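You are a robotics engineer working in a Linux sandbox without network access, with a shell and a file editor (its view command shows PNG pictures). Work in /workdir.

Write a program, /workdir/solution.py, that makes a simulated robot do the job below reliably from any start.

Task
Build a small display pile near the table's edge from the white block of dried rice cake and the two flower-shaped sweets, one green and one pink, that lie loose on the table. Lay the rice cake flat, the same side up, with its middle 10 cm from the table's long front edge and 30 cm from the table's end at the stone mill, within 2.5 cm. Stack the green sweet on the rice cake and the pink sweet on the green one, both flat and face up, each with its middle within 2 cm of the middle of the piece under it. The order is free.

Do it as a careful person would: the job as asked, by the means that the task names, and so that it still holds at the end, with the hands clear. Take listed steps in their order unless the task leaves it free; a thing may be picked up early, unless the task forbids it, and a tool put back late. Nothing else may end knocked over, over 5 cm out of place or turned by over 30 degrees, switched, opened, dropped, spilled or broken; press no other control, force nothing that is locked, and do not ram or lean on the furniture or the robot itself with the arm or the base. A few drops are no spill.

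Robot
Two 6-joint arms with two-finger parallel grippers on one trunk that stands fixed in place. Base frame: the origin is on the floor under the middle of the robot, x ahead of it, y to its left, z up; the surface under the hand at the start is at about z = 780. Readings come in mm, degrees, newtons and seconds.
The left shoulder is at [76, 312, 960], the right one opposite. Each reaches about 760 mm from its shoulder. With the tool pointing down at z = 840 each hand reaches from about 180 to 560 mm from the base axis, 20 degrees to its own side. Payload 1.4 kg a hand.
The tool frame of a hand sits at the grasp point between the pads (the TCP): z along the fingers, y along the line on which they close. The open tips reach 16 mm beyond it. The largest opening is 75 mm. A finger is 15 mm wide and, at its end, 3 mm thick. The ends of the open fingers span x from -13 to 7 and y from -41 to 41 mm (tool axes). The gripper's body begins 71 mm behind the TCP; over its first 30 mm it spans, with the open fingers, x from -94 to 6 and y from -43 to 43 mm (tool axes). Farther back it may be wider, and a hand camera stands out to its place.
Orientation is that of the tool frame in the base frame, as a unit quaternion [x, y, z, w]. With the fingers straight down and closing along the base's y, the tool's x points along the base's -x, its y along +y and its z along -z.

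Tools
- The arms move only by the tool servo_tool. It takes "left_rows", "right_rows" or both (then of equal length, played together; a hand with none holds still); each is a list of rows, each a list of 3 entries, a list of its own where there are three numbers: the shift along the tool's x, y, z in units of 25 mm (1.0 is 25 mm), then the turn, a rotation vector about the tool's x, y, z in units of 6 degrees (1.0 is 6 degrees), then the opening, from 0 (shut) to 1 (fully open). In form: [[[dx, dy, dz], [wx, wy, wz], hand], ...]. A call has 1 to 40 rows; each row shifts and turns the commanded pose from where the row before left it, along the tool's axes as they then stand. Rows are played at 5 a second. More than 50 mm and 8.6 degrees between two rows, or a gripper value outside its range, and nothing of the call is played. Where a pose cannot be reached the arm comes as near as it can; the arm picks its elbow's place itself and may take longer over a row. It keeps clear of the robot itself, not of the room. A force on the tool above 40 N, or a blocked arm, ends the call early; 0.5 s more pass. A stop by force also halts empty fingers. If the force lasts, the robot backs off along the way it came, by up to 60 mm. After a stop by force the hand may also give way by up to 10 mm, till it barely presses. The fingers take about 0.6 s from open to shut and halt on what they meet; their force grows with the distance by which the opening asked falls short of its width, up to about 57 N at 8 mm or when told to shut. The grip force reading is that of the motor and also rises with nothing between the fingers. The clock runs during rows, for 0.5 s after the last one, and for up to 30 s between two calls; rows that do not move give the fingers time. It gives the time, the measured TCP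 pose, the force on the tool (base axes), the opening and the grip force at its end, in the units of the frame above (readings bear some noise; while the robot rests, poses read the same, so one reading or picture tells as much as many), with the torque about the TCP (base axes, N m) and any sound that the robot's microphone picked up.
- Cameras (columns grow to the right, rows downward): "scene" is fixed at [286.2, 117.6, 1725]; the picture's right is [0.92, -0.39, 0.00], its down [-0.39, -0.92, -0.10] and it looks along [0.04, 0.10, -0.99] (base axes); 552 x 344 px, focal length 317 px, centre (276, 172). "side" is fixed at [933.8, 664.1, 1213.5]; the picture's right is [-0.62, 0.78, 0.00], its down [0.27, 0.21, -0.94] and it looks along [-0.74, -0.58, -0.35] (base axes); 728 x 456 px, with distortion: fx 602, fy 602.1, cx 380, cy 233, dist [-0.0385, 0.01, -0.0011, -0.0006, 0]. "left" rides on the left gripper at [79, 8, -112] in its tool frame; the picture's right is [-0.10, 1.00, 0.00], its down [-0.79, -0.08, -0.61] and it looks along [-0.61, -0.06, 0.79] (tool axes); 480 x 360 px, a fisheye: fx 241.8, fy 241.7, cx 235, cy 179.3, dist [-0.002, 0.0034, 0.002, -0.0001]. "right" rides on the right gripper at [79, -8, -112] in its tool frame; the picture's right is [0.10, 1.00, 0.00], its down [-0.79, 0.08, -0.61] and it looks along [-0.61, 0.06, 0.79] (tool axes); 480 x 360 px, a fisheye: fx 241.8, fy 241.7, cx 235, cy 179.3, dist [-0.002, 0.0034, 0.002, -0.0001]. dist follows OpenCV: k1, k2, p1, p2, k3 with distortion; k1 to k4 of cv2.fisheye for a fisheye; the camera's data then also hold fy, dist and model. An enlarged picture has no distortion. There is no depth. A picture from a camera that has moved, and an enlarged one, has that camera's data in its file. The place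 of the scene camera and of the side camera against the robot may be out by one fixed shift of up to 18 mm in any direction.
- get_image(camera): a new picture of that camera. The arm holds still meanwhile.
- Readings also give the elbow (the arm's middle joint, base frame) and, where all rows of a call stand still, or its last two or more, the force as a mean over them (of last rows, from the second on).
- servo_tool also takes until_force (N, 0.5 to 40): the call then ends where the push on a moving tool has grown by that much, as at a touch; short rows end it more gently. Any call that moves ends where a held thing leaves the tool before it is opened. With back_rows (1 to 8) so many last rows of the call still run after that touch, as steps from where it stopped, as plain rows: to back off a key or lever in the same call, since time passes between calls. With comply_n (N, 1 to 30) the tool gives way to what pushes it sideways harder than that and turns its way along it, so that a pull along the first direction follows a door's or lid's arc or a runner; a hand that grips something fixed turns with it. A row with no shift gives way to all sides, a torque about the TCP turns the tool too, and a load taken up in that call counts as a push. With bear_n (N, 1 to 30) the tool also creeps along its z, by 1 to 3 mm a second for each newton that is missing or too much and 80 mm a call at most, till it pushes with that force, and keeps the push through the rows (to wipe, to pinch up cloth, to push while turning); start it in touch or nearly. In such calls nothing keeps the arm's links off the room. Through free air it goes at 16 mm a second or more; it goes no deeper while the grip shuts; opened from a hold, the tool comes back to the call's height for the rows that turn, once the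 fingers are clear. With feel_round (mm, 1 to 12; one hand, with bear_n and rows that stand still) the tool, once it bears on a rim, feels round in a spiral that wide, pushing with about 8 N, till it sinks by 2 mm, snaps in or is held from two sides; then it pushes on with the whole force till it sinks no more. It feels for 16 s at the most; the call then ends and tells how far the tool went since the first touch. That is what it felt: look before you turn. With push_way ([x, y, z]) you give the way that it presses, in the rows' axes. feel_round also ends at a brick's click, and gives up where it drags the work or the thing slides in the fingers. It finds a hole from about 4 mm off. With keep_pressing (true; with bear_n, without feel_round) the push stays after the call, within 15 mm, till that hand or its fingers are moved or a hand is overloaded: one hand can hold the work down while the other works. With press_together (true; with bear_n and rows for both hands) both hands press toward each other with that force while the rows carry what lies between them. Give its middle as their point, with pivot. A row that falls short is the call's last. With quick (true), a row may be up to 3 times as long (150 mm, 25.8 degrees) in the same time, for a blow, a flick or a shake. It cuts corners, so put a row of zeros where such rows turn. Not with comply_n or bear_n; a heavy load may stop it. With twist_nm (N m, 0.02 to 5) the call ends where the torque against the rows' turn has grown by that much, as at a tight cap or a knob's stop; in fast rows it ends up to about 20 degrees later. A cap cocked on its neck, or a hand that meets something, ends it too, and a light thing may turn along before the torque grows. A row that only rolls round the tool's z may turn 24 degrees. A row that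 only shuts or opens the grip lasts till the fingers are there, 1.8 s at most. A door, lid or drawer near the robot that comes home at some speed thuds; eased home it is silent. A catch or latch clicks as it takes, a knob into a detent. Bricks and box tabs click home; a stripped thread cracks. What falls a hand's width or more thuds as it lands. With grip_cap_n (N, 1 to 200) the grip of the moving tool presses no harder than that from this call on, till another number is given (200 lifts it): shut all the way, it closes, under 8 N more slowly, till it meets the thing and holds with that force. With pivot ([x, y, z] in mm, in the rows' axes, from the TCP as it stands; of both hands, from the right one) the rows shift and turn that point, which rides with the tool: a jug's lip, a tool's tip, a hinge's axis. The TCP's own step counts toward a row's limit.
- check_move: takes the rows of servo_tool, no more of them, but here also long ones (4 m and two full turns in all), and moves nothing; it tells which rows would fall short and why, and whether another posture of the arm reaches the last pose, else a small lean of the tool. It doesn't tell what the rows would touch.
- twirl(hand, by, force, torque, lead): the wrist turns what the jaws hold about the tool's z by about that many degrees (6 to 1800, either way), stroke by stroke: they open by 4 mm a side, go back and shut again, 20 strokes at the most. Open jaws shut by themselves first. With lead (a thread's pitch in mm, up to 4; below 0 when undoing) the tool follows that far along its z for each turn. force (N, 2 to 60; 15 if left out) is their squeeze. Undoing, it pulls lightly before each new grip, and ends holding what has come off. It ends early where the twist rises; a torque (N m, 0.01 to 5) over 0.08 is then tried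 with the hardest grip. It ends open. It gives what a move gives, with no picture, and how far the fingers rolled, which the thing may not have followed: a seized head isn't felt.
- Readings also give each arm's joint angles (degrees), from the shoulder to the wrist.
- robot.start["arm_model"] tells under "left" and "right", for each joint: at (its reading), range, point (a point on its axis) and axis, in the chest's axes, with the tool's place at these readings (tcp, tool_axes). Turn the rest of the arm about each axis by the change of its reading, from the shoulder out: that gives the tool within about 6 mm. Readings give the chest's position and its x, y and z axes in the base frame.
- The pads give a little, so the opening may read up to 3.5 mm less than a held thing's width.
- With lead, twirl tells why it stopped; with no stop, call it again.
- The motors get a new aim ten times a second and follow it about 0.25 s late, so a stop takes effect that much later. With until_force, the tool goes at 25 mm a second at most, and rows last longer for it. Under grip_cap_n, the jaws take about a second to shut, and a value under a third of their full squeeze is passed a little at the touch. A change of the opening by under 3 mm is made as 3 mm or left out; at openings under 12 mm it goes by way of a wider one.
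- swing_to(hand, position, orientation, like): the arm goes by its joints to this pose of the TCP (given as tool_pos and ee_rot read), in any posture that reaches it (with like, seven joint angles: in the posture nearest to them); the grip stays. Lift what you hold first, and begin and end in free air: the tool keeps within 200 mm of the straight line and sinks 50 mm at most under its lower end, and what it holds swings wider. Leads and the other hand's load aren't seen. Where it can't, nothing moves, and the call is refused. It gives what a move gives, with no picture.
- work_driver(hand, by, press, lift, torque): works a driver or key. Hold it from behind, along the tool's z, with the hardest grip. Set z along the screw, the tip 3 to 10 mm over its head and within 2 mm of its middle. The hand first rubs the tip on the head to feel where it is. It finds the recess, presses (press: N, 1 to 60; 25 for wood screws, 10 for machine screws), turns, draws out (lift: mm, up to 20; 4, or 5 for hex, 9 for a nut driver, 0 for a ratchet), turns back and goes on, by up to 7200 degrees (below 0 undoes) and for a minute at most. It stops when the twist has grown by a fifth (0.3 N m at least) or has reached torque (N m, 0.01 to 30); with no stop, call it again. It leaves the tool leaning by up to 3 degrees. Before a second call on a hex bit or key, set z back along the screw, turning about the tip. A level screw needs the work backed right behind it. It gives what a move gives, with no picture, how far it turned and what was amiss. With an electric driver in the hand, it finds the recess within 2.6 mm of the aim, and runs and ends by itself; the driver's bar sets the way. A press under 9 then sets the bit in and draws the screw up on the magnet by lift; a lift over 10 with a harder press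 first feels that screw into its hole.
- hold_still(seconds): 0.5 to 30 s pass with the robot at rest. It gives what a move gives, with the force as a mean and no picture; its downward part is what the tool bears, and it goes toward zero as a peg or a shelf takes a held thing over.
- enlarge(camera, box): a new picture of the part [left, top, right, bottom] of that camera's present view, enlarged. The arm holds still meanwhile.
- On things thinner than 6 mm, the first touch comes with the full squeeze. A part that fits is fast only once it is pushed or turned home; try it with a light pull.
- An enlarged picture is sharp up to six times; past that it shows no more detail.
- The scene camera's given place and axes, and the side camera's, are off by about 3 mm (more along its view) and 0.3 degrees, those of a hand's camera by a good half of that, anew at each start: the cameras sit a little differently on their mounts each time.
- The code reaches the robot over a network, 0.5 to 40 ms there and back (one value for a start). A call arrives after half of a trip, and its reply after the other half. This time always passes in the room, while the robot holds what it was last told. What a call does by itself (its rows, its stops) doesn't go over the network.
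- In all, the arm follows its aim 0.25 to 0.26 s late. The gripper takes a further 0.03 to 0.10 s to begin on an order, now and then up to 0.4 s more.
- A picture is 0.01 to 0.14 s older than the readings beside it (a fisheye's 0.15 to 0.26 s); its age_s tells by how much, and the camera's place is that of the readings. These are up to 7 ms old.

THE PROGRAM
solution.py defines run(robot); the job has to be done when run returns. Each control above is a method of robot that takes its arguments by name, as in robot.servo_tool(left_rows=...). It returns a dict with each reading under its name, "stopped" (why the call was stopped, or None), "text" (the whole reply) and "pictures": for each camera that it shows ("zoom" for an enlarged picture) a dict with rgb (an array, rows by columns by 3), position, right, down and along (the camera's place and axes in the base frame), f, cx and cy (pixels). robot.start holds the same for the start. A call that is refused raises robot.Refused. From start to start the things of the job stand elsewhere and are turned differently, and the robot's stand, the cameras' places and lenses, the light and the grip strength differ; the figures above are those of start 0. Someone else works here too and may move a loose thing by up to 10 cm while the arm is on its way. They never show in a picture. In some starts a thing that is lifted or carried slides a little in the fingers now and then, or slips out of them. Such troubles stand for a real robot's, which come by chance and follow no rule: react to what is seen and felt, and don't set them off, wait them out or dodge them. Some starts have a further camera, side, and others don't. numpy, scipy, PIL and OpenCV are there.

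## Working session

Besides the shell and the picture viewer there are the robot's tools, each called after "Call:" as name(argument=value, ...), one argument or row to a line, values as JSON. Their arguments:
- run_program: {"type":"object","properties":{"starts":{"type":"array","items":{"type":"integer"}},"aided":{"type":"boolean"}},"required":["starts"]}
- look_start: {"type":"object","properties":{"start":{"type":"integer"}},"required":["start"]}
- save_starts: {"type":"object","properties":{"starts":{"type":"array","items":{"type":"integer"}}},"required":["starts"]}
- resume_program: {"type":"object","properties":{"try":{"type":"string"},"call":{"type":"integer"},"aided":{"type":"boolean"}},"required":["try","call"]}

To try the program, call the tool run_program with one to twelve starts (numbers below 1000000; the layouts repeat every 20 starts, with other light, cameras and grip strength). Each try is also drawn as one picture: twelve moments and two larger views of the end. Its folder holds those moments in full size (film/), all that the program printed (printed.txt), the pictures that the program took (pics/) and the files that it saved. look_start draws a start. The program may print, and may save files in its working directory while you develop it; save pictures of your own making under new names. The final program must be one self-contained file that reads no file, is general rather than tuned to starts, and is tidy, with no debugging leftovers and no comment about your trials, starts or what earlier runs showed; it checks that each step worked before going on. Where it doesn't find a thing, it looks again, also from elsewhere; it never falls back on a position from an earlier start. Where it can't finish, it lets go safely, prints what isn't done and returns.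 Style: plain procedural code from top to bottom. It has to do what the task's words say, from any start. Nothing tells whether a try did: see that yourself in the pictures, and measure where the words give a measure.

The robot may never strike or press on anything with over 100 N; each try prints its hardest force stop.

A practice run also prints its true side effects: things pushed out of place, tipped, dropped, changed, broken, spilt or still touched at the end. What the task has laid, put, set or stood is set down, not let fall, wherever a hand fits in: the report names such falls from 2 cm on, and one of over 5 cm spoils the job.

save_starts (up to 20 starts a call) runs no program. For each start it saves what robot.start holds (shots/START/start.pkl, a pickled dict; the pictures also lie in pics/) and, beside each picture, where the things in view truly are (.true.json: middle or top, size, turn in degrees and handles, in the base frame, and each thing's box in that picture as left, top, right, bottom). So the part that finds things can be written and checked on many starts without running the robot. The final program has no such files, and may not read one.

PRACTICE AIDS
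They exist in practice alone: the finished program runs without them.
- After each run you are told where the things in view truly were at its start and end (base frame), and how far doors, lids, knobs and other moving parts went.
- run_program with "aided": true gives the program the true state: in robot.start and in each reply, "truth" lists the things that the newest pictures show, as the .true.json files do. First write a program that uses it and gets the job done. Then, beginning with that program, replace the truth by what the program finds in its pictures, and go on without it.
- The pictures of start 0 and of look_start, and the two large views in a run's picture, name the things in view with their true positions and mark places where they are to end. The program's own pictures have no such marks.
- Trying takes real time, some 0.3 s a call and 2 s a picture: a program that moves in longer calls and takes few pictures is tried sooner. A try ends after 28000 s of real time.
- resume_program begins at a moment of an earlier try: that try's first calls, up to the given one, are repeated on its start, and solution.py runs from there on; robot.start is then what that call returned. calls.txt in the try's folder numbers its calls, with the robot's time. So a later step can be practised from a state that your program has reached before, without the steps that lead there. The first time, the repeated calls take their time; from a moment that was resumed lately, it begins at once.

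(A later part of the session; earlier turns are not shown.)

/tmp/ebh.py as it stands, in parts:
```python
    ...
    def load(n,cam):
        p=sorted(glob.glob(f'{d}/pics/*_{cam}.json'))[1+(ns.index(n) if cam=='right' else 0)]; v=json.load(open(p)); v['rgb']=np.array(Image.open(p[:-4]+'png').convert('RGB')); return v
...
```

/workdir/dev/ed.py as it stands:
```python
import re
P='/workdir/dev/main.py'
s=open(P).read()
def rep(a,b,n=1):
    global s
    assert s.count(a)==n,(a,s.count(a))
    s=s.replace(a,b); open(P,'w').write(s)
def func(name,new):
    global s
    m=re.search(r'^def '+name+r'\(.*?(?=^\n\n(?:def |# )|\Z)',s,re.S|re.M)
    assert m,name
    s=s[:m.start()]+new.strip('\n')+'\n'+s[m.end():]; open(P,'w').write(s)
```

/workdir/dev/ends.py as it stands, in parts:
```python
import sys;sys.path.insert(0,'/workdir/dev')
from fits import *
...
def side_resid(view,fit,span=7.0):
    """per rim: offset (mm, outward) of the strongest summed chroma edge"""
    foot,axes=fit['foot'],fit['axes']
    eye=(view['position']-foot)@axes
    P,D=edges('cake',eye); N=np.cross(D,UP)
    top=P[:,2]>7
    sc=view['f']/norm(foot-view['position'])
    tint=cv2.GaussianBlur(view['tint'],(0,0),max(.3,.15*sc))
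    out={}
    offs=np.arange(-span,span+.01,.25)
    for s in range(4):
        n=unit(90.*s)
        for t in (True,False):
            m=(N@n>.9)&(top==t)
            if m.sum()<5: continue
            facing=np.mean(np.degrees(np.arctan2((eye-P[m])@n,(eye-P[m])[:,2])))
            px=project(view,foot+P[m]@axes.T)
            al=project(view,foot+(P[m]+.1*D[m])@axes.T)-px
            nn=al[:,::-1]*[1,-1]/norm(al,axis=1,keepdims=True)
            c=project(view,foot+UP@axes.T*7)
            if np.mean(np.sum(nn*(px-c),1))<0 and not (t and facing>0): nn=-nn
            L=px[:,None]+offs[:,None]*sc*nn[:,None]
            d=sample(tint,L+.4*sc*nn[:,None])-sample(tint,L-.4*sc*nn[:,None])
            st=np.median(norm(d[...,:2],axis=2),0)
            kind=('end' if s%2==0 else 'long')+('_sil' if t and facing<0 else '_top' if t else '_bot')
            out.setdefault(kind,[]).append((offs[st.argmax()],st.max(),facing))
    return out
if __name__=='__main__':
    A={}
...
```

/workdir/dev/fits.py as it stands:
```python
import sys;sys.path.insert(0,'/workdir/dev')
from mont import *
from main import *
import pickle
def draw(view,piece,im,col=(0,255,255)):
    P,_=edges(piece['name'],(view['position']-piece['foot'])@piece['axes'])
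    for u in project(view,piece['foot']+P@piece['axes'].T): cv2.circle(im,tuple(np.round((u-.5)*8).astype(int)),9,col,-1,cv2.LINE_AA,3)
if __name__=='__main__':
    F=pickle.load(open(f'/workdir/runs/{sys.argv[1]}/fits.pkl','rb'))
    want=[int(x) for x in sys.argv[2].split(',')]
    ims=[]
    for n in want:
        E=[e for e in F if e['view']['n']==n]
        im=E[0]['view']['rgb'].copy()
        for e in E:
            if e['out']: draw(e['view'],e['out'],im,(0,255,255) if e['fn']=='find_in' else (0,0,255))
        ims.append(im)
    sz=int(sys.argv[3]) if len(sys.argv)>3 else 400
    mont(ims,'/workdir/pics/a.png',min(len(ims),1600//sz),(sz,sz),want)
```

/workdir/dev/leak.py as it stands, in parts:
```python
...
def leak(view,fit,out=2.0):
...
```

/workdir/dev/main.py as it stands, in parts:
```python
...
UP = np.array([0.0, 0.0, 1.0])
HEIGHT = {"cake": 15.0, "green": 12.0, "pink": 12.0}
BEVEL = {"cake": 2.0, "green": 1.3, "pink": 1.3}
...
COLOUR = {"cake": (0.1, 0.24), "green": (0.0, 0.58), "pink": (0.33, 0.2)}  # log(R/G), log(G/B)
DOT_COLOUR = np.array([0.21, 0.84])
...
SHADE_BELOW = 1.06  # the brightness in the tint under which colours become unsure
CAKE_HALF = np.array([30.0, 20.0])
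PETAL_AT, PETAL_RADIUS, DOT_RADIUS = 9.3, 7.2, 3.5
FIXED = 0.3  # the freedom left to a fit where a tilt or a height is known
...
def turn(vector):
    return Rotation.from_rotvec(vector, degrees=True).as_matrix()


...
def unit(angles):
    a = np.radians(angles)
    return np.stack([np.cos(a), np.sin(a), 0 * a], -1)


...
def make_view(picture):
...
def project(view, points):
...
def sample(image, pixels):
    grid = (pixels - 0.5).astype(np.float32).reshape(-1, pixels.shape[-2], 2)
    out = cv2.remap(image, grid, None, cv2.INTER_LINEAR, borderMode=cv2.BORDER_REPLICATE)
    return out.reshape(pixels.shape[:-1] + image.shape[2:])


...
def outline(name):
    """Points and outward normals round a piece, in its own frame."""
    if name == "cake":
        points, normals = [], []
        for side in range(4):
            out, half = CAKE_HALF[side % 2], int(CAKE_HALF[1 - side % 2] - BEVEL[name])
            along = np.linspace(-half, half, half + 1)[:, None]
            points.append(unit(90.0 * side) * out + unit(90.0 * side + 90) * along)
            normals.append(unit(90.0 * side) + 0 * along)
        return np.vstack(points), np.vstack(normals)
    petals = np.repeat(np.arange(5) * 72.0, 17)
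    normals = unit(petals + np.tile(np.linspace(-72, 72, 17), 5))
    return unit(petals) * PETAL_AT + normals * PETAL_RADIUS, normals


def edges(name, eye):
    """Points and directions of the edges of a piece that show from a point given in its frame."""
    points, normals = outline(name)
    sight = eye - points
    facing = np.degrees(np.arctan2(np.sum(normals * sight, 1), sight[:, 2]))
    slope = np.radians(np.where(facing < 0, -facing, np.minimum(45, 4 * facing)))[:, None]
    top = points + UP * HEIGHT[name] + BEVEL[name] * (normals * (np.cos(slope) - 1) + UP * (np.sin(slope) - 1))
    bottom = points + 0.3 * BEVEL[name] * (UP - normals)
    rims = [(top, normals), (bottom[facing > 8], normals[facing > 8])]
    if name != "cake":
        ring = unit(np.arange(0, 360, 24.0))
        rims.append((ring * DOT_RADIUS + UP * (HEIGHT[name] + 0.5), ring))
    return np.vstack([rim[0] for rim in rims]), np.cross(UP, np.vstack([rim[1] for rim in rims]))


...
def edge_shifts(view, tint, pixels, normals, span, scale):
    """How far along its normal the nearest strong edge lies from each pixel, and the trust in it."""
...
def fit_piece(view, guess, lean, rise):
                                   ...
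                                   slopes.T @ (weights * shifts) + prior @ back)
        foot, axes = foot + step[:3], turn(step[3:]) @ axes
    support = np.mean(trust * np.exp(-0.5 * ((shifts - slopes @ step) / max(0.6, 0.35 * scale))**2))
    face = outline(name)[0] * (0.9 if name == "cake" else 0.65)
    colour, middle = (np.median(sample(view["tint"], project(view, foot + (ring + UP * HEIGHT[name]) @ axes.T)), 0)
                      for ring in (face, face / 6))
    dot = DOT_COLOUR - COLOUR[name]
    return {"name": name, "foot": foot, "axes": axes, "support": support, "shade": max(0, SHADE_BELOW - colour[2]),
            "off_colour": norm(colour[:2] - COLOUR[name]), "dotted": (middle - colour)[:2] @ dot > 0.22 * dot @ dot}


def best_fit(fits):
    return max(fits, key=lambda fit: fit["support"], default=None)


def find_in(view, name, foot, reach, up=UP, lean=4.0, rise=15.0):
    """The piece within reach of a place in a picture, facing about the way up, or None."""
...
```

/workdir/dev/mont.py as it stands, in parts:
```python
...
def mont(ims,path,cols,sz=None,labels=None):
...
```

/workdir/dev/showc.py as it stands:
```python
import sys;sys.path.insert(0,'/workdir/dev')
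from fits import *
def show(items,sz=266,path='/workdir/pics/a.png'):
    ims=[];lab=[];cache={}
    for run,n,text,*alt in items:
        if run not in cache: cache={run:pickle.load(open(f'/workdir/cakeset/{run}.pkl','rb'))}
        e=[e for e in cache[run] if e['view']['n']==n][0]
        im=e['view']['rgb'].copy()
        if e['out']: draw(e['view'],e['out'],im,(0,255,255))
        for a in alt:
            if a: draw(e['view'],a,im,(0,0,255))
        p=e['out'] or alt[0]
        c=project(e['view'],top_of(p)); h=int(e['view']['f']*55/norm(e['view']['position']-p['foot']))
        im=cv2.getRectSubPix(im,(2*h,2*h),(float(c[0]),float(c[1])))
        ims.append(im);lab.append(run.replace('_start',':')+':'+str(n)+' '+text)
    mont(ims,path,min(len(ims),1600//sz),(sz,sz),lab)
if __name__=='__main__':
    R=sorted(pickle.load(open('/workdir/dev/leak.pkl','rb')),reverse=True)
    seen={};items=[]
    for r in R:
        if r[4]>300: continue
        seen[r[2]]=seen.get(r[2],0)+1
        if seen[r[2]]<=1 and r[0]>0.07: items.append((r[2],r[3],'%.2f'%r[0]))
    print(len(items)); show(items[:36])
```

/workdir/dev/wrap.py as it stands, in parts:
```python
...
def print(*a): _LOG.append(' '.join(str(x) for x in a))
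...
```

```bash
cd /workdir && cat > dev/mkseq.py <<'E'
import pickle,glob,numpy as np
from numpy.linalg import norm
S=[]
want=lambda r: int(r[:3])>=30 or r in ('029_start731','029_start725','028_start724','028_start720','026_start28','029_start729')
n=0
for f in sorted(glob.glob('/workdir/cakeset/*.pkl')):
    run=f.split('/')[-1][:-4]
    if not want(run): continue
    seqs=[];cur=None
    for e in pickle.load(open(f,'rb')):
        a=e['args']
        if a[2]==55: cur=[e]; seqs.append(cur)
        elif a[2]==14 and cur is not None and e['view']['n']-cur[-1]['view']['n']==2: cur.append(e)
        else: cur=None
    seqs=[s[:6] for s in seqs if len(s)>1]
    if run=='036_start1016': seqs=seqs[:1]+[s[:3] for s in seqs[1:2]]
    if seqs: pickle.dump(seqs,open(f'/workdir/cakeseq/{run}.pkl','wb')); n+=sum(map(len,seqs))
print(n)
E
mkdir -p cakeseq; python dev/mkseq.py
cat > dev/var.py <<'E'
import sys,os;os.environ['OMP_NUM_THREADS']='1';os.environ['OPENBLAS_NUM_THREADS']='1';sys.path.insert(0,'/workdir/dev')
import cv2;cv2.setNumThreads(1)
import main
from main import *
from ends import side_resid
from leak import leak
import glob,pickle,time
O=dict(lum=1.0,endw=1.0,lean=FIXED,levels=0,topw=1.0,rise=15.0,keep=0)
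def fit_piece(view, guess, lean, rise):
    name, foot, axes = guess["name"], guess["foot"], guess["axes"]
    scale = view["f"] / norm(foot - view["position"])
    tint = cv2.GaussianBlur(view["tint"], (0, 0), max(0.3, 0.15 * scale))*np.float32([1,1,O['lum']])
    prior = np.diag([0.02, 0.02, 1 / rise, 1 / lean, 1 / lean, 0.05])**2
    for width in (3.0, 2.5, 2.0, 1.5, 1.2, 1.0, 0.8, 0.6, 0.6):
        eye=(view["position"] - foot) @ axes
        points, directions = edges(name, eye)
        nrm=np.cross(directions,UP)
        w=np.where(np.abs(nrm[:,0])>.9,O['endw'],1.0)*np.where((points[:,2]>7)&(np.sum(nrm*(eye-points),1)>0),O['topw'],1.0)
        w=w/w.mean()
        arms = points @ axes.T
        pixels = project(view, foot + arms)
        along = project(view, foot + arms + 0.1 * directions @ axes.T) - pixels
        normals = along[:, ::-1] * [1, -1] / norm(along, axis=1, keepdims=True)
        span = max(1.2, width * scale)
        shifts, trust = edge_shifts(view, tint, pixels, normals, span, scale)
        trust=trust*w
        moves = list(np.eye(3)) + [np.radians(np.cross(axis, arms)) for axis in np.eye(3)]
        slopes = 10 * np.stack([((project(view, foot + arms + 0.1 * m) - pixels) * normals).sum(1) for m in moves], 1)
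        back = np.r_[0, 0, guess["foot"][2] - foot[2], np.degrees(np.cross(axes[:, 2], guess["axes"][:, 2]))[:2], 0]
        step = np.zeros(6)
        for sharpness in (0.8, 0.8, 0.5, 0.5):
            weights = trust / (1 + ((shifts - slopes @ step) / (span * sharpness))**2)**2 / (1 + 0.5 * width * scale)**2
            step = np.linalg.solve(slopes.T @ (slopes * weights[:, None]) + prior,
                                   slopes.T @ (weights * shifts) + prior @ back)
        foot, axes = foot + step[:3], turn(step[3:]) @ axes
    support = np.mean(trust * np.exp(-0.5 * ((shifts - slopes @ step) / max(0.6, 0.35 * scale))**2))
    face = outline(name)[0] * (0.9 if name == "cake" else 0.65)
    colour, middle = (np.median(sample(view["tint"], project(view, foot + (ring + UP * HEIGHT[name]) @ axes.T)), 0)
                      for ring in (face, face / 6))
    dot = DOT_COLOUR - COLOUR[name]
    return {"name": name, "foot": foot, "axes": axes, "support": support, "shade": max(0, SHADE_BELOW - colour[2]),
            "off_colour": norm(colour[:2] - COLOUR[name]), "dotted": (middle - colour)[:2] @ dot > 0.22 * dot @ dot}
def find(view,name,foot,reach,up,lean):
    if O['levels'] and reach<20:
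        return best_fit(f for f in (main.find_in(view,name,foot+up*l,reach,up,lean,O['rise']) for l in (0,O['levels'],-O['levels'])) if f)
    return main.find_in(view,name,foot,reach,up,lean,O['rise'] if reach<20 else 15.0)
def evaluate(tag):
    R=[];t=time.time()
    for f in sorted(glob.glob('/workdir/cakeseq/*.pkl')):
        run=f.split('/')[-1][:-4]
        for seq in pickle.load(open(f,'rb')):
            prev=None
            for i,e in enumerate(seq):
                v=make_view(e['view']);a=e['args']
                p=find(v,'cake',a[1],55,a[3],4.0) if i==0 else find(v,'cake',prev['foot'],14,prev['axes'][:,2],4.0 if a[4]>1 else O['lean'])
                if not p: R.append(dict(run=run,n=v['n'],i=i,fit=None));break
                r=side_resid(v,p)
                worst=max([abs(x[0]) for k in r if k.endswith('sil') for x in r[k] if x[1]>.12]+[0])
                R.append(dict(run=run,n=v['n'],i=i,fit=p,worst=worst,leak=leak(v,p),jump=None if prev is None else p['foot']-prev['foot']))
                prev=p
    pickle.dump(R,open(f'/workdir/dev/var_{tag}.pkl','wb'))
    G=[r for r in R if r['fit']];J=np.array([r['jump'] for r in G if r['i']>1])
    print(tag,'n',len(R),'none',len(R)-len(G),'worst>1.5:',sum(r['worst']>1.5 for r in G),'>3:',sum(r['worst']>3 for r in G),'leak>.05:',sum(r['leak']>.05 for r in G),'>.12:',sum(r['leak']>.12 for r in G),'sup%.3f'%np.mean([r['fit']['support'] for r in G]),'jump rms',np.sqrt((J**2).mean(0)).round(2),'t%.0f'%(time.time()-t),flush=True)
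if __name__=='__main__':
    base=dict(O)
    if os.environ.get('MAIN')!='1': main.fit_piece=fit_piece
    for spec in sys.argv[1:]:
        O.update(base); O.update(eval('dict(%s)'%spec)); evaluate(spec.replace('=','').replace(',','_') or 'base')
E
(python dev/var.py "" "lean=2" "lum=0.4" > /tmp/v1.txt 2>&1 &) ; python dev/var.py "endw=2.5" "endw=2.5,topw=0.5" "endw=2.5,lean=2,lum=0.4" > /tmp/v2.txt 2>&1; sleep 5; cat /tmp/v1.txt /tmp/v2.txt
```

```text
780
Still running in the background as job /tmp/bash_jobs.1000/4cd3a4576866 (pid 12498).
```

```bash
sleep 20; cat /tmp/v1.txt /tmp/v2.txt
```

```text
base n 780 none 22 worst>1.5: 79 >3: 13 leak>.05: 78 >.12: 19 sup0.783 jump rms [1.78 1.67 1.22] t326
lean2 n 780 none 21 worst>1.5: 43 >3: 9 leak>.05: 83 >.12: 15 sup0.796 jump rms [1.72 1.8  1.32] t246
lum0.4 n 780 none 22 worst>1.5: 66 >3: 10 leak>.05: 66 >.12: 15 sup0.769 jump rms [1.45 1.53 1.21] t275
endw2.5 n 780 none 20 worst>1.5: 2 >3: 1 leak>.05: 22 >.12: 5 sup0.808 jump rms [1.04 1.31 0.73] t325
endw2.5_topw0.5 n 780 none 20 worst>1.5: 2 >3: 2 leak>.05: 22 >.12: 5 sup0.859 jump rms [0.99 1.22 0.7 ] t246
endw2.5_lean2_lum0.4 n 780 none 19 worst>1.5: 7 >3: 5 leak>.05: 21 >.12: 6 sup0.811 jump rms [1.1  1.34 0.82] t273
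```

```bash
cd /workdir && (python dev/var.py "endw=2" "endw=2.5,lum=0.6" > /tmp/v1.txt 2>&1 &) ; cat > dev/showv.py <<'E'
import sys;sys.path.insert(0,'/workdir/dev')
from showc import *
R=pickle.load(open(f'/workdir/dev/var_{sys.argv[1]}.pkl','rb'))
items=[(r['run'],r['n'],'w%.1f l%.2f'%(r['worst'],r['leak']),r['fit']) for r in R if r['fit'] and (r['worst']>1.5 or r['leak']>.08)]
items+=[(r['run'],r['n'],'none i%d'%r['i']) for r in R if not r['fit']]
ims=[];lab=[]
for run,n,text,*alt in items[:36]:
    e=[e for e in pickle.load(open(f'/workdir/cakeset/{run}.pkl','rb')) if e['view']['n']==n][0]
    im=e['view']['rgb'].copy()
    if alt: draw(e['view'],alt[0],im,(0,0,255))
    elif e['out']: draw(e['view'],e['out'],im,(0,255,255))
    ims.append(im);lab.append(run.replace('_start',':')+':'+str(n)+' '+text)
mont(ims,'/workdir/pics/a.png',6,(266,266),lab)
E
python dev/showv.py endw2.5
```

```text
(no output)
```

View /workdir/pics/a.png

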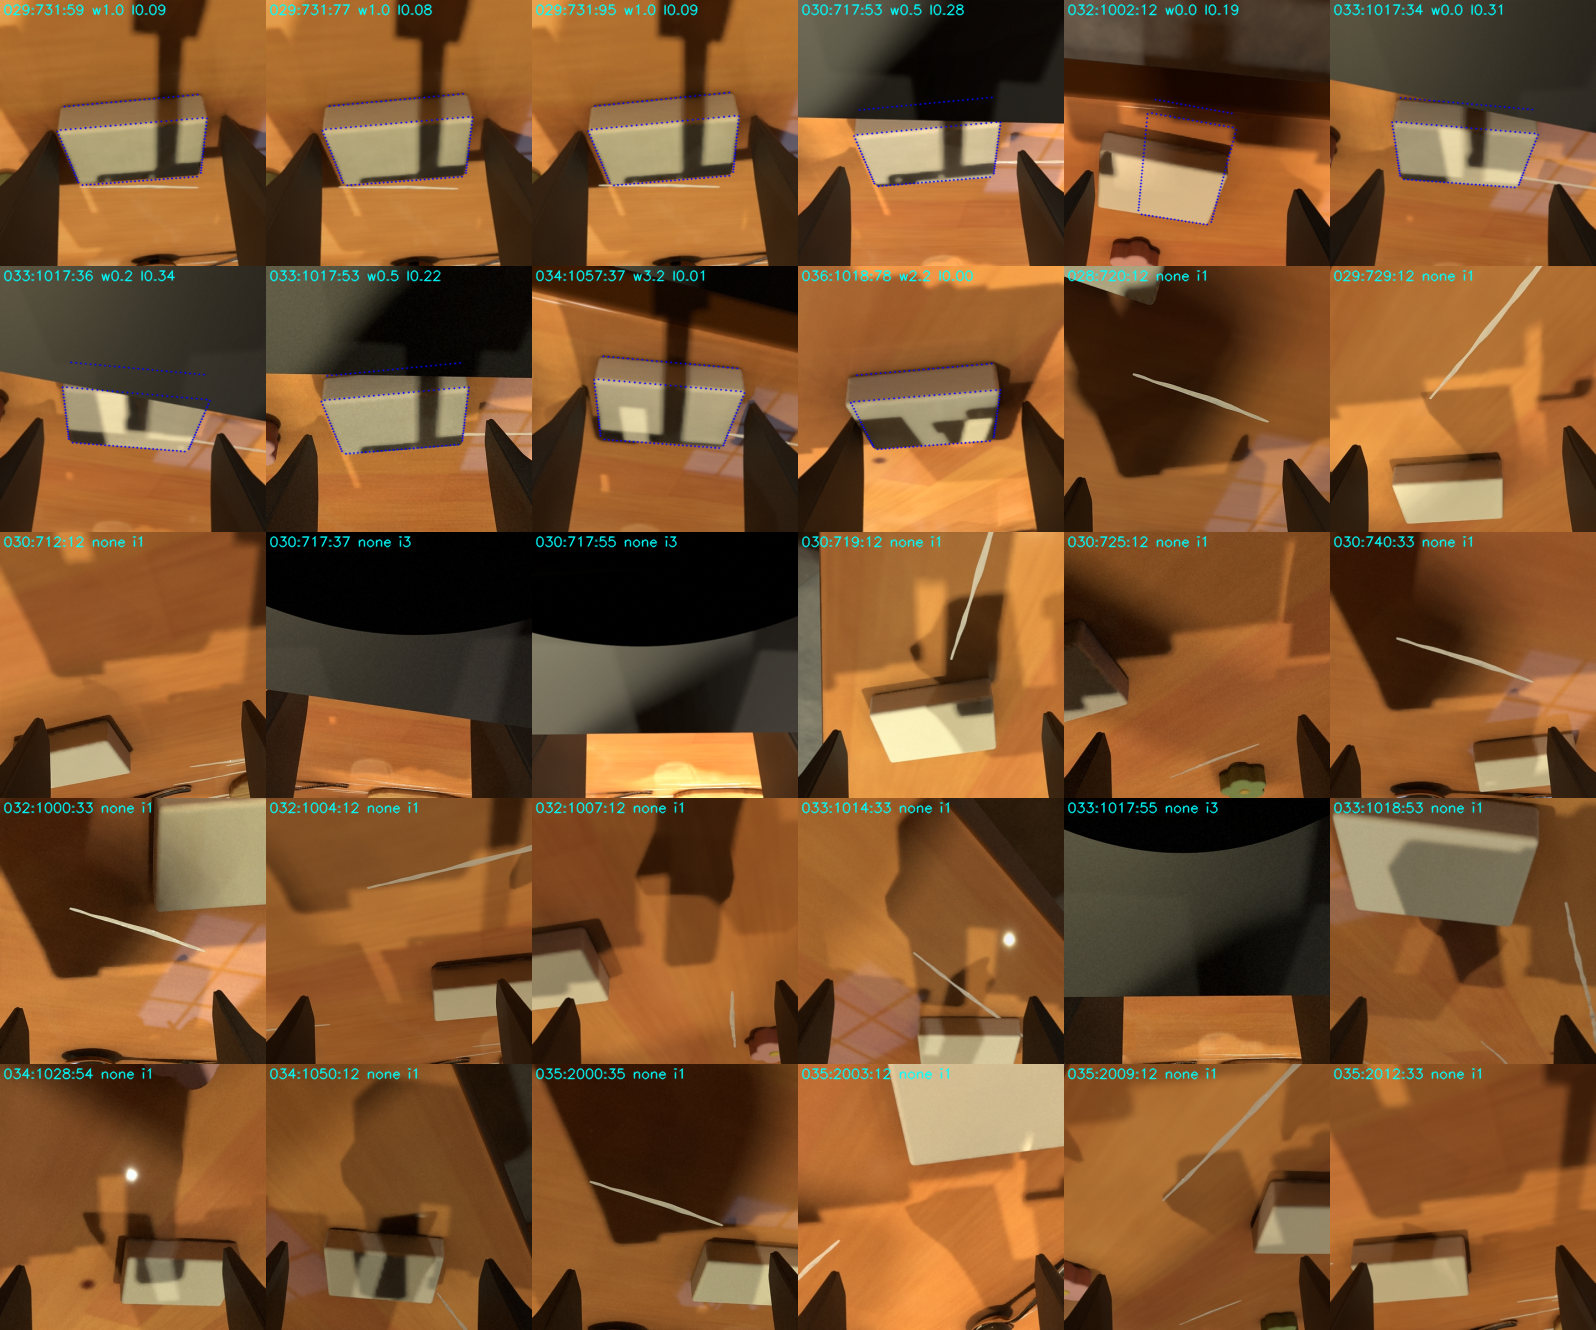

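```bash
cd /workdir && cp dev/main.py dev/main_036.py && cat /tmp/v1.txt && cd dev && python - <<'E'
from ed import *
rep('''            out, half = CAKE_HALF[side % 2], int(CAKE_HALF[1 - side % 2] - BEVEL[name])
            along = np.linspace(-half, half, half + 1)[:, None]
''','''            out, half = CAKE_HALF[side % 2], CAKE_HALF[1 - side % 2] - BEVEL[name]
            along = np.linspace(-half, half, 36)[:, None]
''')
rep('''    rims = [(top, normals), (bottom[facing > 8], normals[facing > 8])]
    if name != "cake":
        ring = unit(np.arange(0, 360, 24.0))
        rims.append((ring * DOT_RADIUS + UP * (HEIGHT[name] + 0.5), ring))
''','''    low = facing > 8
    if name == "cake":
        low[::2] = False  # each side counts alike in a fit, whether it shows one edge or two
        rims = [(top[~low], normals[~low]), (bottom[low], normals[low])]
    else:
        ring = unit(np.arange(0, 360, 24.0))
        rims = [(top, normals), (bottom[low], normals[low]), (ring * DOT_RADIUS + UP * (HEIGHT[name] + 0.5), ring)]
''')
E
cd /workdir; MAIN=1 python dev/var.py "keep=1"; cat /tmp/v1.txt
```

```text
keep1 n 780 none 19 worst>1.5: 4 >3: 3 leak>.05: 27 >.12: 5 sup0.829 jump rms [1.08 1.32 0.75] t242
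endw2 n 780 none 20 worst>1.5: 8 >3: 3 leak>.05: 25 >.12: 6 sup0.798 jump rms [1.14 1.33 0.81] t246
```

```bash
cd /workdir && python dev/showv.py keep1; cat /tmp/v1.txt
```

```text
endw2 n 780 none 20 worst>1.5: 8 >3: 3 leak>.05: 25 >.12: 6 sup0.798 jump rms [1.14 1.33 0.81] t246
```

View /workdir/pics/a.png

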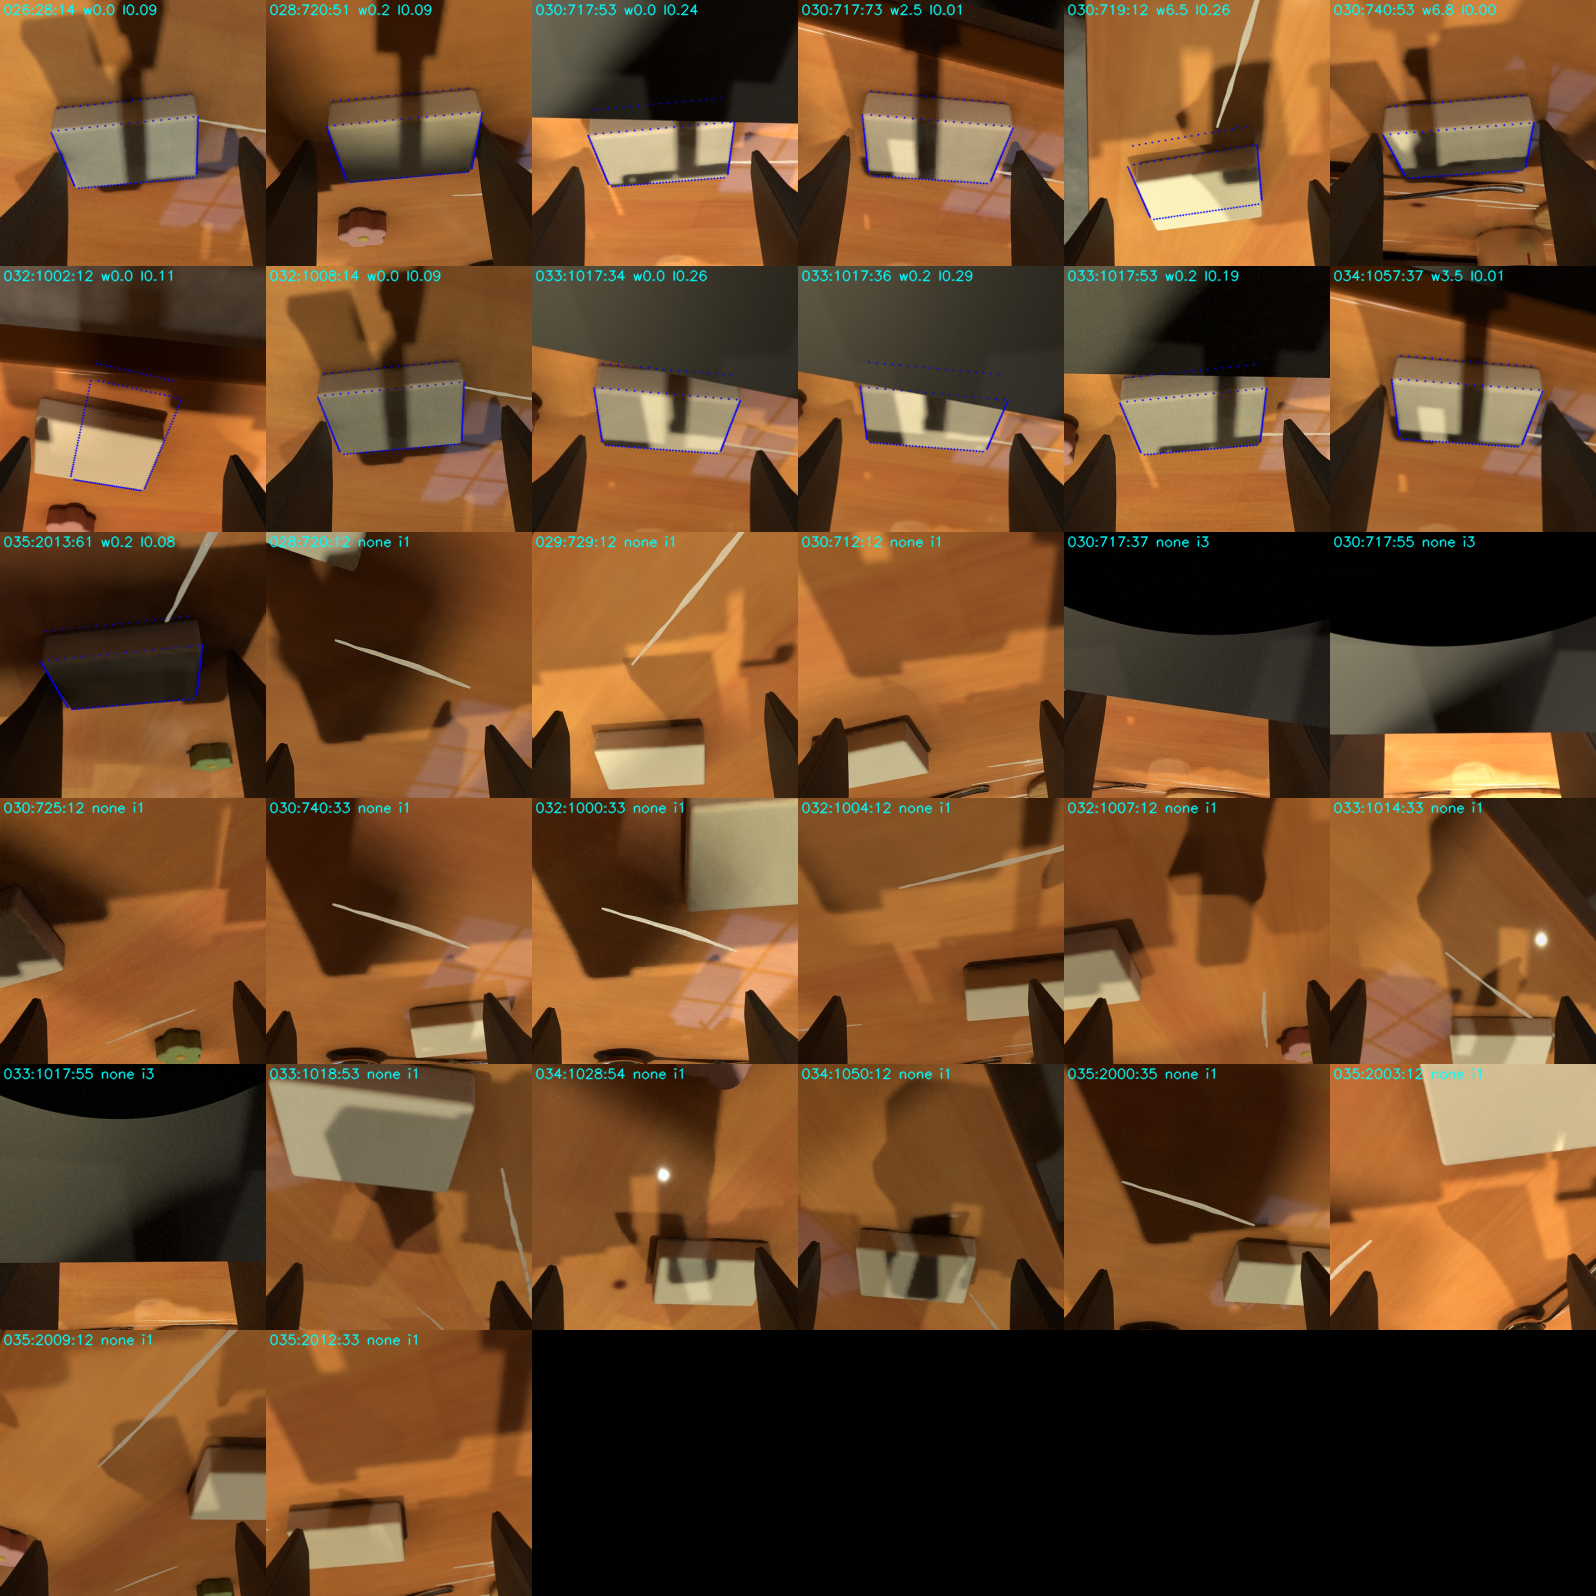

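```bash
cd /workdir && python - <<'E'
import pickle,numpy as np
R=pickle.load(open('dev/var_keep1.pkl','rb'))
G=sorted([r for r in R if r['fit']],key=lambda r:r['fit']['support'])
for r in G[:25]: print(r['run'],r['n'],r['i'],'s%.2f w%.1f l%.2f'%(r['fit']['support'],r['worst'],r['leak']),None if r['jump'] is None else r['jump'].round(1))
print('largest jumps')
for r in sorted([r for r in G if r['i']],key=lambda r:-np.linalg.norm(r['jump']))[:16]: print(r['run'],r['n'],r['i'],'s%.2f w%.1f l%.2f'%(r['fit']['support'],r['worst'],r['leak']),r['jump'].round(1))
print([ (r['n'],r['fit']['foot'].round(1),round(r['fit']['support'],2),r['worst']) for r in R if r['run']=='036_start1016' and r['fit']])
E
cat > dev/seatfit.py <<'E'
import sys,os;os.environ['OMP_NUM_THREADS']='1';sys.path.insert(0,'/workdir/dev')
from showc import *
from ends import side_resid
import glob
R=[]
for f in sorted(glob.glob('/workdir/cakeset/03*.pkl')):
    run=f.split('/')[-1][:-4]
    if run=='036_start1016': continue
    for e in pickle.load(open(f,'rb')):
        a=e['args']
        if a[2] in (40,12):
            v=make_view(e['view']); p=find_in(v,*a)
            R.append(dict(run=run,n=v['n'],reach=a[2],old=e['out'],new=p))
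pickle.dump(R,open('/workdir/dev/seatfit.pkl','wb'))
print(len(R),'old none',sum(not r['old'] for r in R),'new none',sum(not r['new'] for r in R))
items=[]
for r in R:
    d=norm(r['old']['foot']-r['new']['foot']) if r['old'] and r['new'] else 99
    if d>4 and (r['old'] or r['new']): items.append((r['run'],r['n'],'%d d%.0f'%(r['reach'],d),r['new']))
print(len(items)); show(items[:36])
E
python dev/seatfit.py
```

```text
032_start1002 12 1 s0.51 w0.0 l0.11 [14.8 -4.3  0.4]
030_start719 12 1 s0.52 w6.5 l0.26 [  3.6 -20.   -1.3]
030_start715 37 3 s0.65 w0.5 l0.00 [-0.8  0.8  0.3]
033_start1017 36 3 s0.65 w0.2 l0.29 [0.2 0.6 0. ]
030_start715 41 5 s0.67 w0.2 l0.00 [-0.3 -0.2  0. ]
030_start715 39 4 s0.67 w0.2 l0.00 [ 0.2  0.3 -0.3]
033_start1015 16 3 s0.67 w1.2 l0.00 [-1.2  0.7 -0.3]
029_start725 37 2 s0.68 w0.2 l0.00 [-1.5  2.2  0.5]
030_start718 79 3 s0.68 w0.0 l0.00 [ 0.5 -0.7  0.8]
036_start1018 76 2 s0.70 w0.0 l0.00 [ 1.2 -2.1 -0.5]
029_start725 16 3 s0.70 w0.5 l0.00 [-1.   2.   1.7]
033_start1012 37 3 s0.70 w0.8 l0.00 [-1.2  0.7 -0.4]
034_start1050 31 3 s0.70 w1.2 l0.01 [ 1.7  2.  -0.9]
035_start2012 97 3 s0.70 w0.0 l0.01 [-0.3  0.1  0.2]
029_start725 14 2 s0.70 w0.5 l0.00 [-1.1  1.4  0.2]
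033_start1013 59 4 s0.70 w0.5 l0.00 [-0.1 -0.1 -0.3]
030_start713 56 2 s0.71 w0.2 l0.00 [0.6 1.  1. ]
029_start725 274 2 s0.71 w0.2 l0.03 [ 0.2  0.4 -0.7]
030_start718 77 2 s0.71 w0.0 l0.00 [ 2.1 -2.3 -0.7]
034_start1050 33 4 s0.71 w1.5 l0.01 [-0.4 -0.5  0. ]
032_start1004 65 3 s0.71 w0.5 l0.00 [-1.8  1.1  1.3]
030_start708 54 4 s0.71 w0.0 l0.00 [ 0.  -0.4 -0.4]
029_start725 39 3 s0.71 w0.5 l0.00 [-1.   1.1  1.2]
029_start729 163 3 s0.71 w0.5 l0.00 [-0.9 -0.4 -0.3]
033_start1013 57 3 s0.71 w0.5 l0.02 [-0.5 -1.4 -0.6]
largest jumps
030_start719 12 1 s0.52 w6.5 l0.26 [  3.6 -20.   -1.3]
032_start1002 12 1 s0.51 w0.0 l0.11 [14.8 -4.3  0.4]
034_start1026 51 1 s0.87 w0.0 l0.00 [-4.9 -3.2 -2.3]
035_start2013 61 4 s0.75 w0.2 l0.08 [-3.4  4.5  1.2]
026_start28 28 1 s0.87 w0.0 l0.00 [ 0.1 -5.5 -1. ]
035_start2008 69 1 s0.88 w0.0 l0.00 [ 3.1 -4.6  0.5]
028_start720 103 2 s0.80 w0.0 l0.00 [-2.4  3.9 -3.1]
035_start2013 59 3 s0.72 w0.2 l0.04 [ 2.2 -5.  -0.6]
036_start1016 69 2 s0.76 w0.0 l0.00 [ 0.5 -5.1 -0.6]
028_start720 27 1 s0.84 w0.0 l0.00 [-4.6  2.2 -0.5]
032_start1008 80 1 s0.83 w0.0 l0.00 [ 1.7 -4.7 -0.6]
034_start1026 91 1 s0.86 w0.0 l0.00 [-3.9 -1.  -2.9]
033_start1018 69 1 s0.87 w0.0 l0.00 [2.5 4.1 0.1]
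032_start1007 27 1 s0.87 w0.0 l0.01 [-3.   3.6 -0.9]
030_start725 28 2 s0.74 w0.2 l0.00 [ 3.2 -3.5 -0.3]
029_start729 159 1 s0.81 w0.2 l0.00 [-0.4 -4.5 -1.3]
[(42, array([349.9, 196.8, 796.7]), np.float64(0.88), np.float64(0.0)), (44, array([347.3, 196.1, 793.8]), np.float64(0.79), np.float64(0.0)), (46, array([346.5, 193.3, 792.2]), np.float64(0.78), np.float64(0.25)), (48, array([347.7, 194. , 790.6]), np.float64(0.75), np.float64(0.25)), (50, array([350.2, 194.3, 788.9]), np.float64(0.74), np.float64(0.25)), (52, array([350.8, 194.6, 786.6]), np.float64(0.73), np.float64(0.25)), (65, array([353.1, 196.7, 793.2]), np.float64(0.87), np.float64(0.0)), (67, array([351.6, 195.2, 791.4]), np.float64(0.81), np.float64(0.0)), (69, array([352.1, 190.1, 790.8]), np.float64(0.76), np.float64(0.0))]
138 old none 1 new none 3
10
```

View /workdir/pics/a.png

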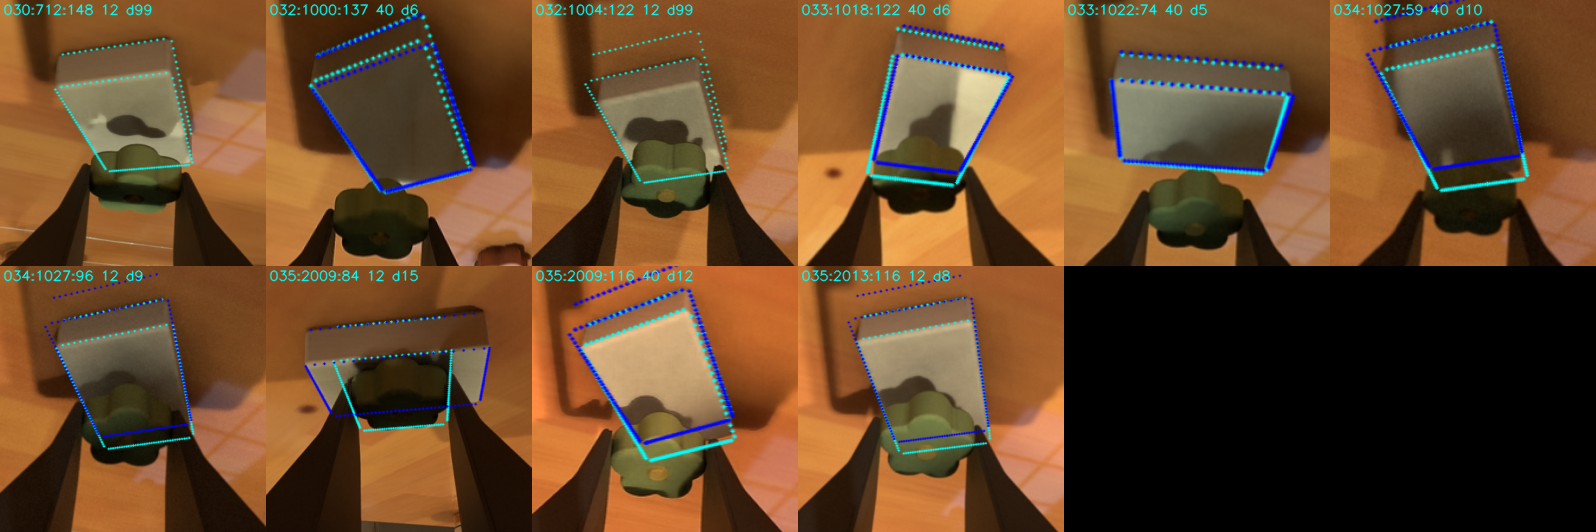

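```bash
cd /workdir/dev && python - <<'E'
from ed import *
rep('''    low = facing > 8
    if name == "cake":
        low[::2] = False  # each side counts alike in a fit, whether it shows one edge or two
        rims = [(top[~low], normals[~low]), (bottom[low], normals[low])]
    else:
        ring = unit(np.arange(0, 360, 24.0))
        rims = [(top, normals), (bottom[low], normals[low]), (ring * DOT_RADIUS + UP * (HEIGHT[name] + 0.5), ring)]
''','''    # The cake's flanks tell its distance best, so they get more points than its near and far edges.
    kept = (np.abs(facing) < 27) | (np.arange(len(points)) % 2 == 0) | (name != "cake")
    rims = [(top[kept], normals[kept]), (bottom[kept & (facing > 8)], normals[kept & (facing > 8)])]
    if name != "cake":
        ring = unit(np.arange(0, 360, 24.0))
        rims.append((ring * DOT_RADIUS + UP * (HEIGHT[name] + 0.5), ring))
''')
rep("along = np.linspace(-half, half, 36)[:, None]","along = np.linspace(-half, half, 37)[:, None]")
E
cd /workdir; (MAIN=1 python dev/var.py "keep=2" > /tmp/v1.txt 2>&1 &); python dev/seatfit.py; sleep 170; cat /tmp/v1.txt
```

```text
138 old none 1 new none 1
8
endw2.5_lum0.6 n 780 none 20 worst>1.5: 6 >3: 1 leak>.05: 24 >.12: 6 sup0.795 jump rms [1.74 1.53 1.02] t288
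```

View /workdir/pics/a.png

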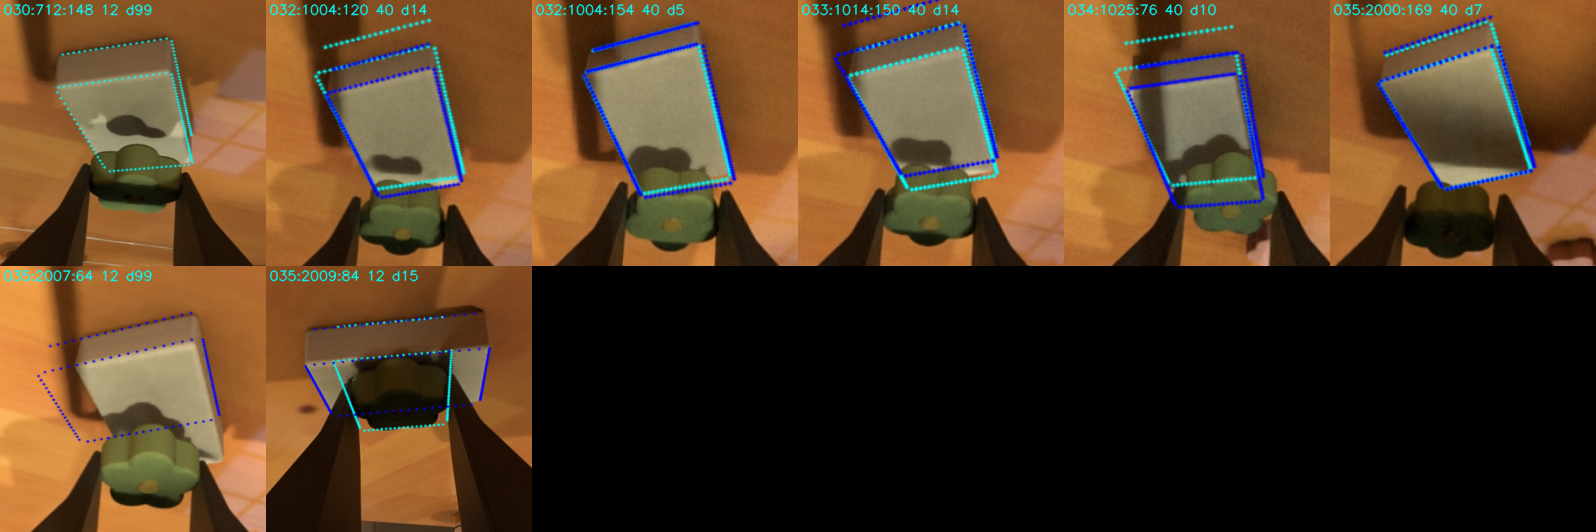

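```bash
cd /workdir/dev && sleep 60; cat /tmp/v1.txt | tr -d '\0'; python - <<'E'
from ed import *
rep('''    colour, middle = (np.median(sample(view["tint"], project(view, foot + (ring + UP * HEIGHT[name]) @ axes.T)), 0)
                      for ring in (face, face / 6))
    dot = DOT_COLOUR - COLOUR[name]
    return {"name": name, "foot": foot, "axes": axes, "support": support, "shade": max(0, SHADE_BELOW - colour[2]),
            "off_colour": norm(colour[:2] - COLOUR[name]), "dotted": (middle - colour)[:2] @ dot > 0.22 * dot @ dot}
''','''    rim, middle = (sample(view["tint"], project(view, foot + (ring + UP * HEIGHT[name]) @ axes.T))
                   for ring in (face, face / 6))
    colour, dot = np.median(rim, 0), DOT_COLOUR - COLOUR[name]
    return {"name": name, "foot": foot, "axes": axes, "support": support, "shade": max(0, SHADE_BELOW - colour[2]),
            "off_colour": norm(colour[:2] - COLOUR[name]), "on_wood": np.mean(rim[:, 0] > colour[0] + 0.15),
            "dotted": (np.median(middle, 0) - colour)[:2] @ dot > 0.22 * dot @ dot}
''')
rep('''key=lambda fit: fit["support"], default=None)''','''key=lambda fit: fit["support"] - fit["on_wood"], default=None)''')
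E
cd /workdir; (MAIN=1 python dev/var.py "keep=3" > /tmp/v3.txt 2>&1 &); python dev/seatfit.py; python - <<'E'
import pickle,numpy as np
R=pickle.load(open('/workdir/dev/seatfit.pkl','rb'))
print(np.percentile([r['new']['on_wood'] for r in R if r['new']],[50,75,90,95,99,100]))
print(np.percentile([r['new']['support'] for r in R if r['new']],[0,1,5,10,50]))
E
sleep 200; cat /tmp/v3.txt
```

```text
keep2 n 780 none 19 worst>1.5: 2 >3: 1 leak>.05: 25 >.12: 6 sup0.819 jump rms [1.07 1.3  0.74] t284
endw2.5_lum0.6 n 780 none 20 worst>1.5: 6 >3: 1 leak>.05: 24 >.12: 6 sup0.795 jump rms [1.74 1.53 1.02] t288
138 old none 1 new none 1
11
[0.04054054 0.07432432 0.11756757 0.13648649 0.17945946 0.21621622]
[0.50996303 0.57171434 0.61483981 0.66513662 0.75839363]
keep3 n 780 none 19 worst>1.5: 8 >3: 7 leak>.05: 31 >.12: 11 sup0.818 jump rms [1.45 1.41 0.75] t262
```

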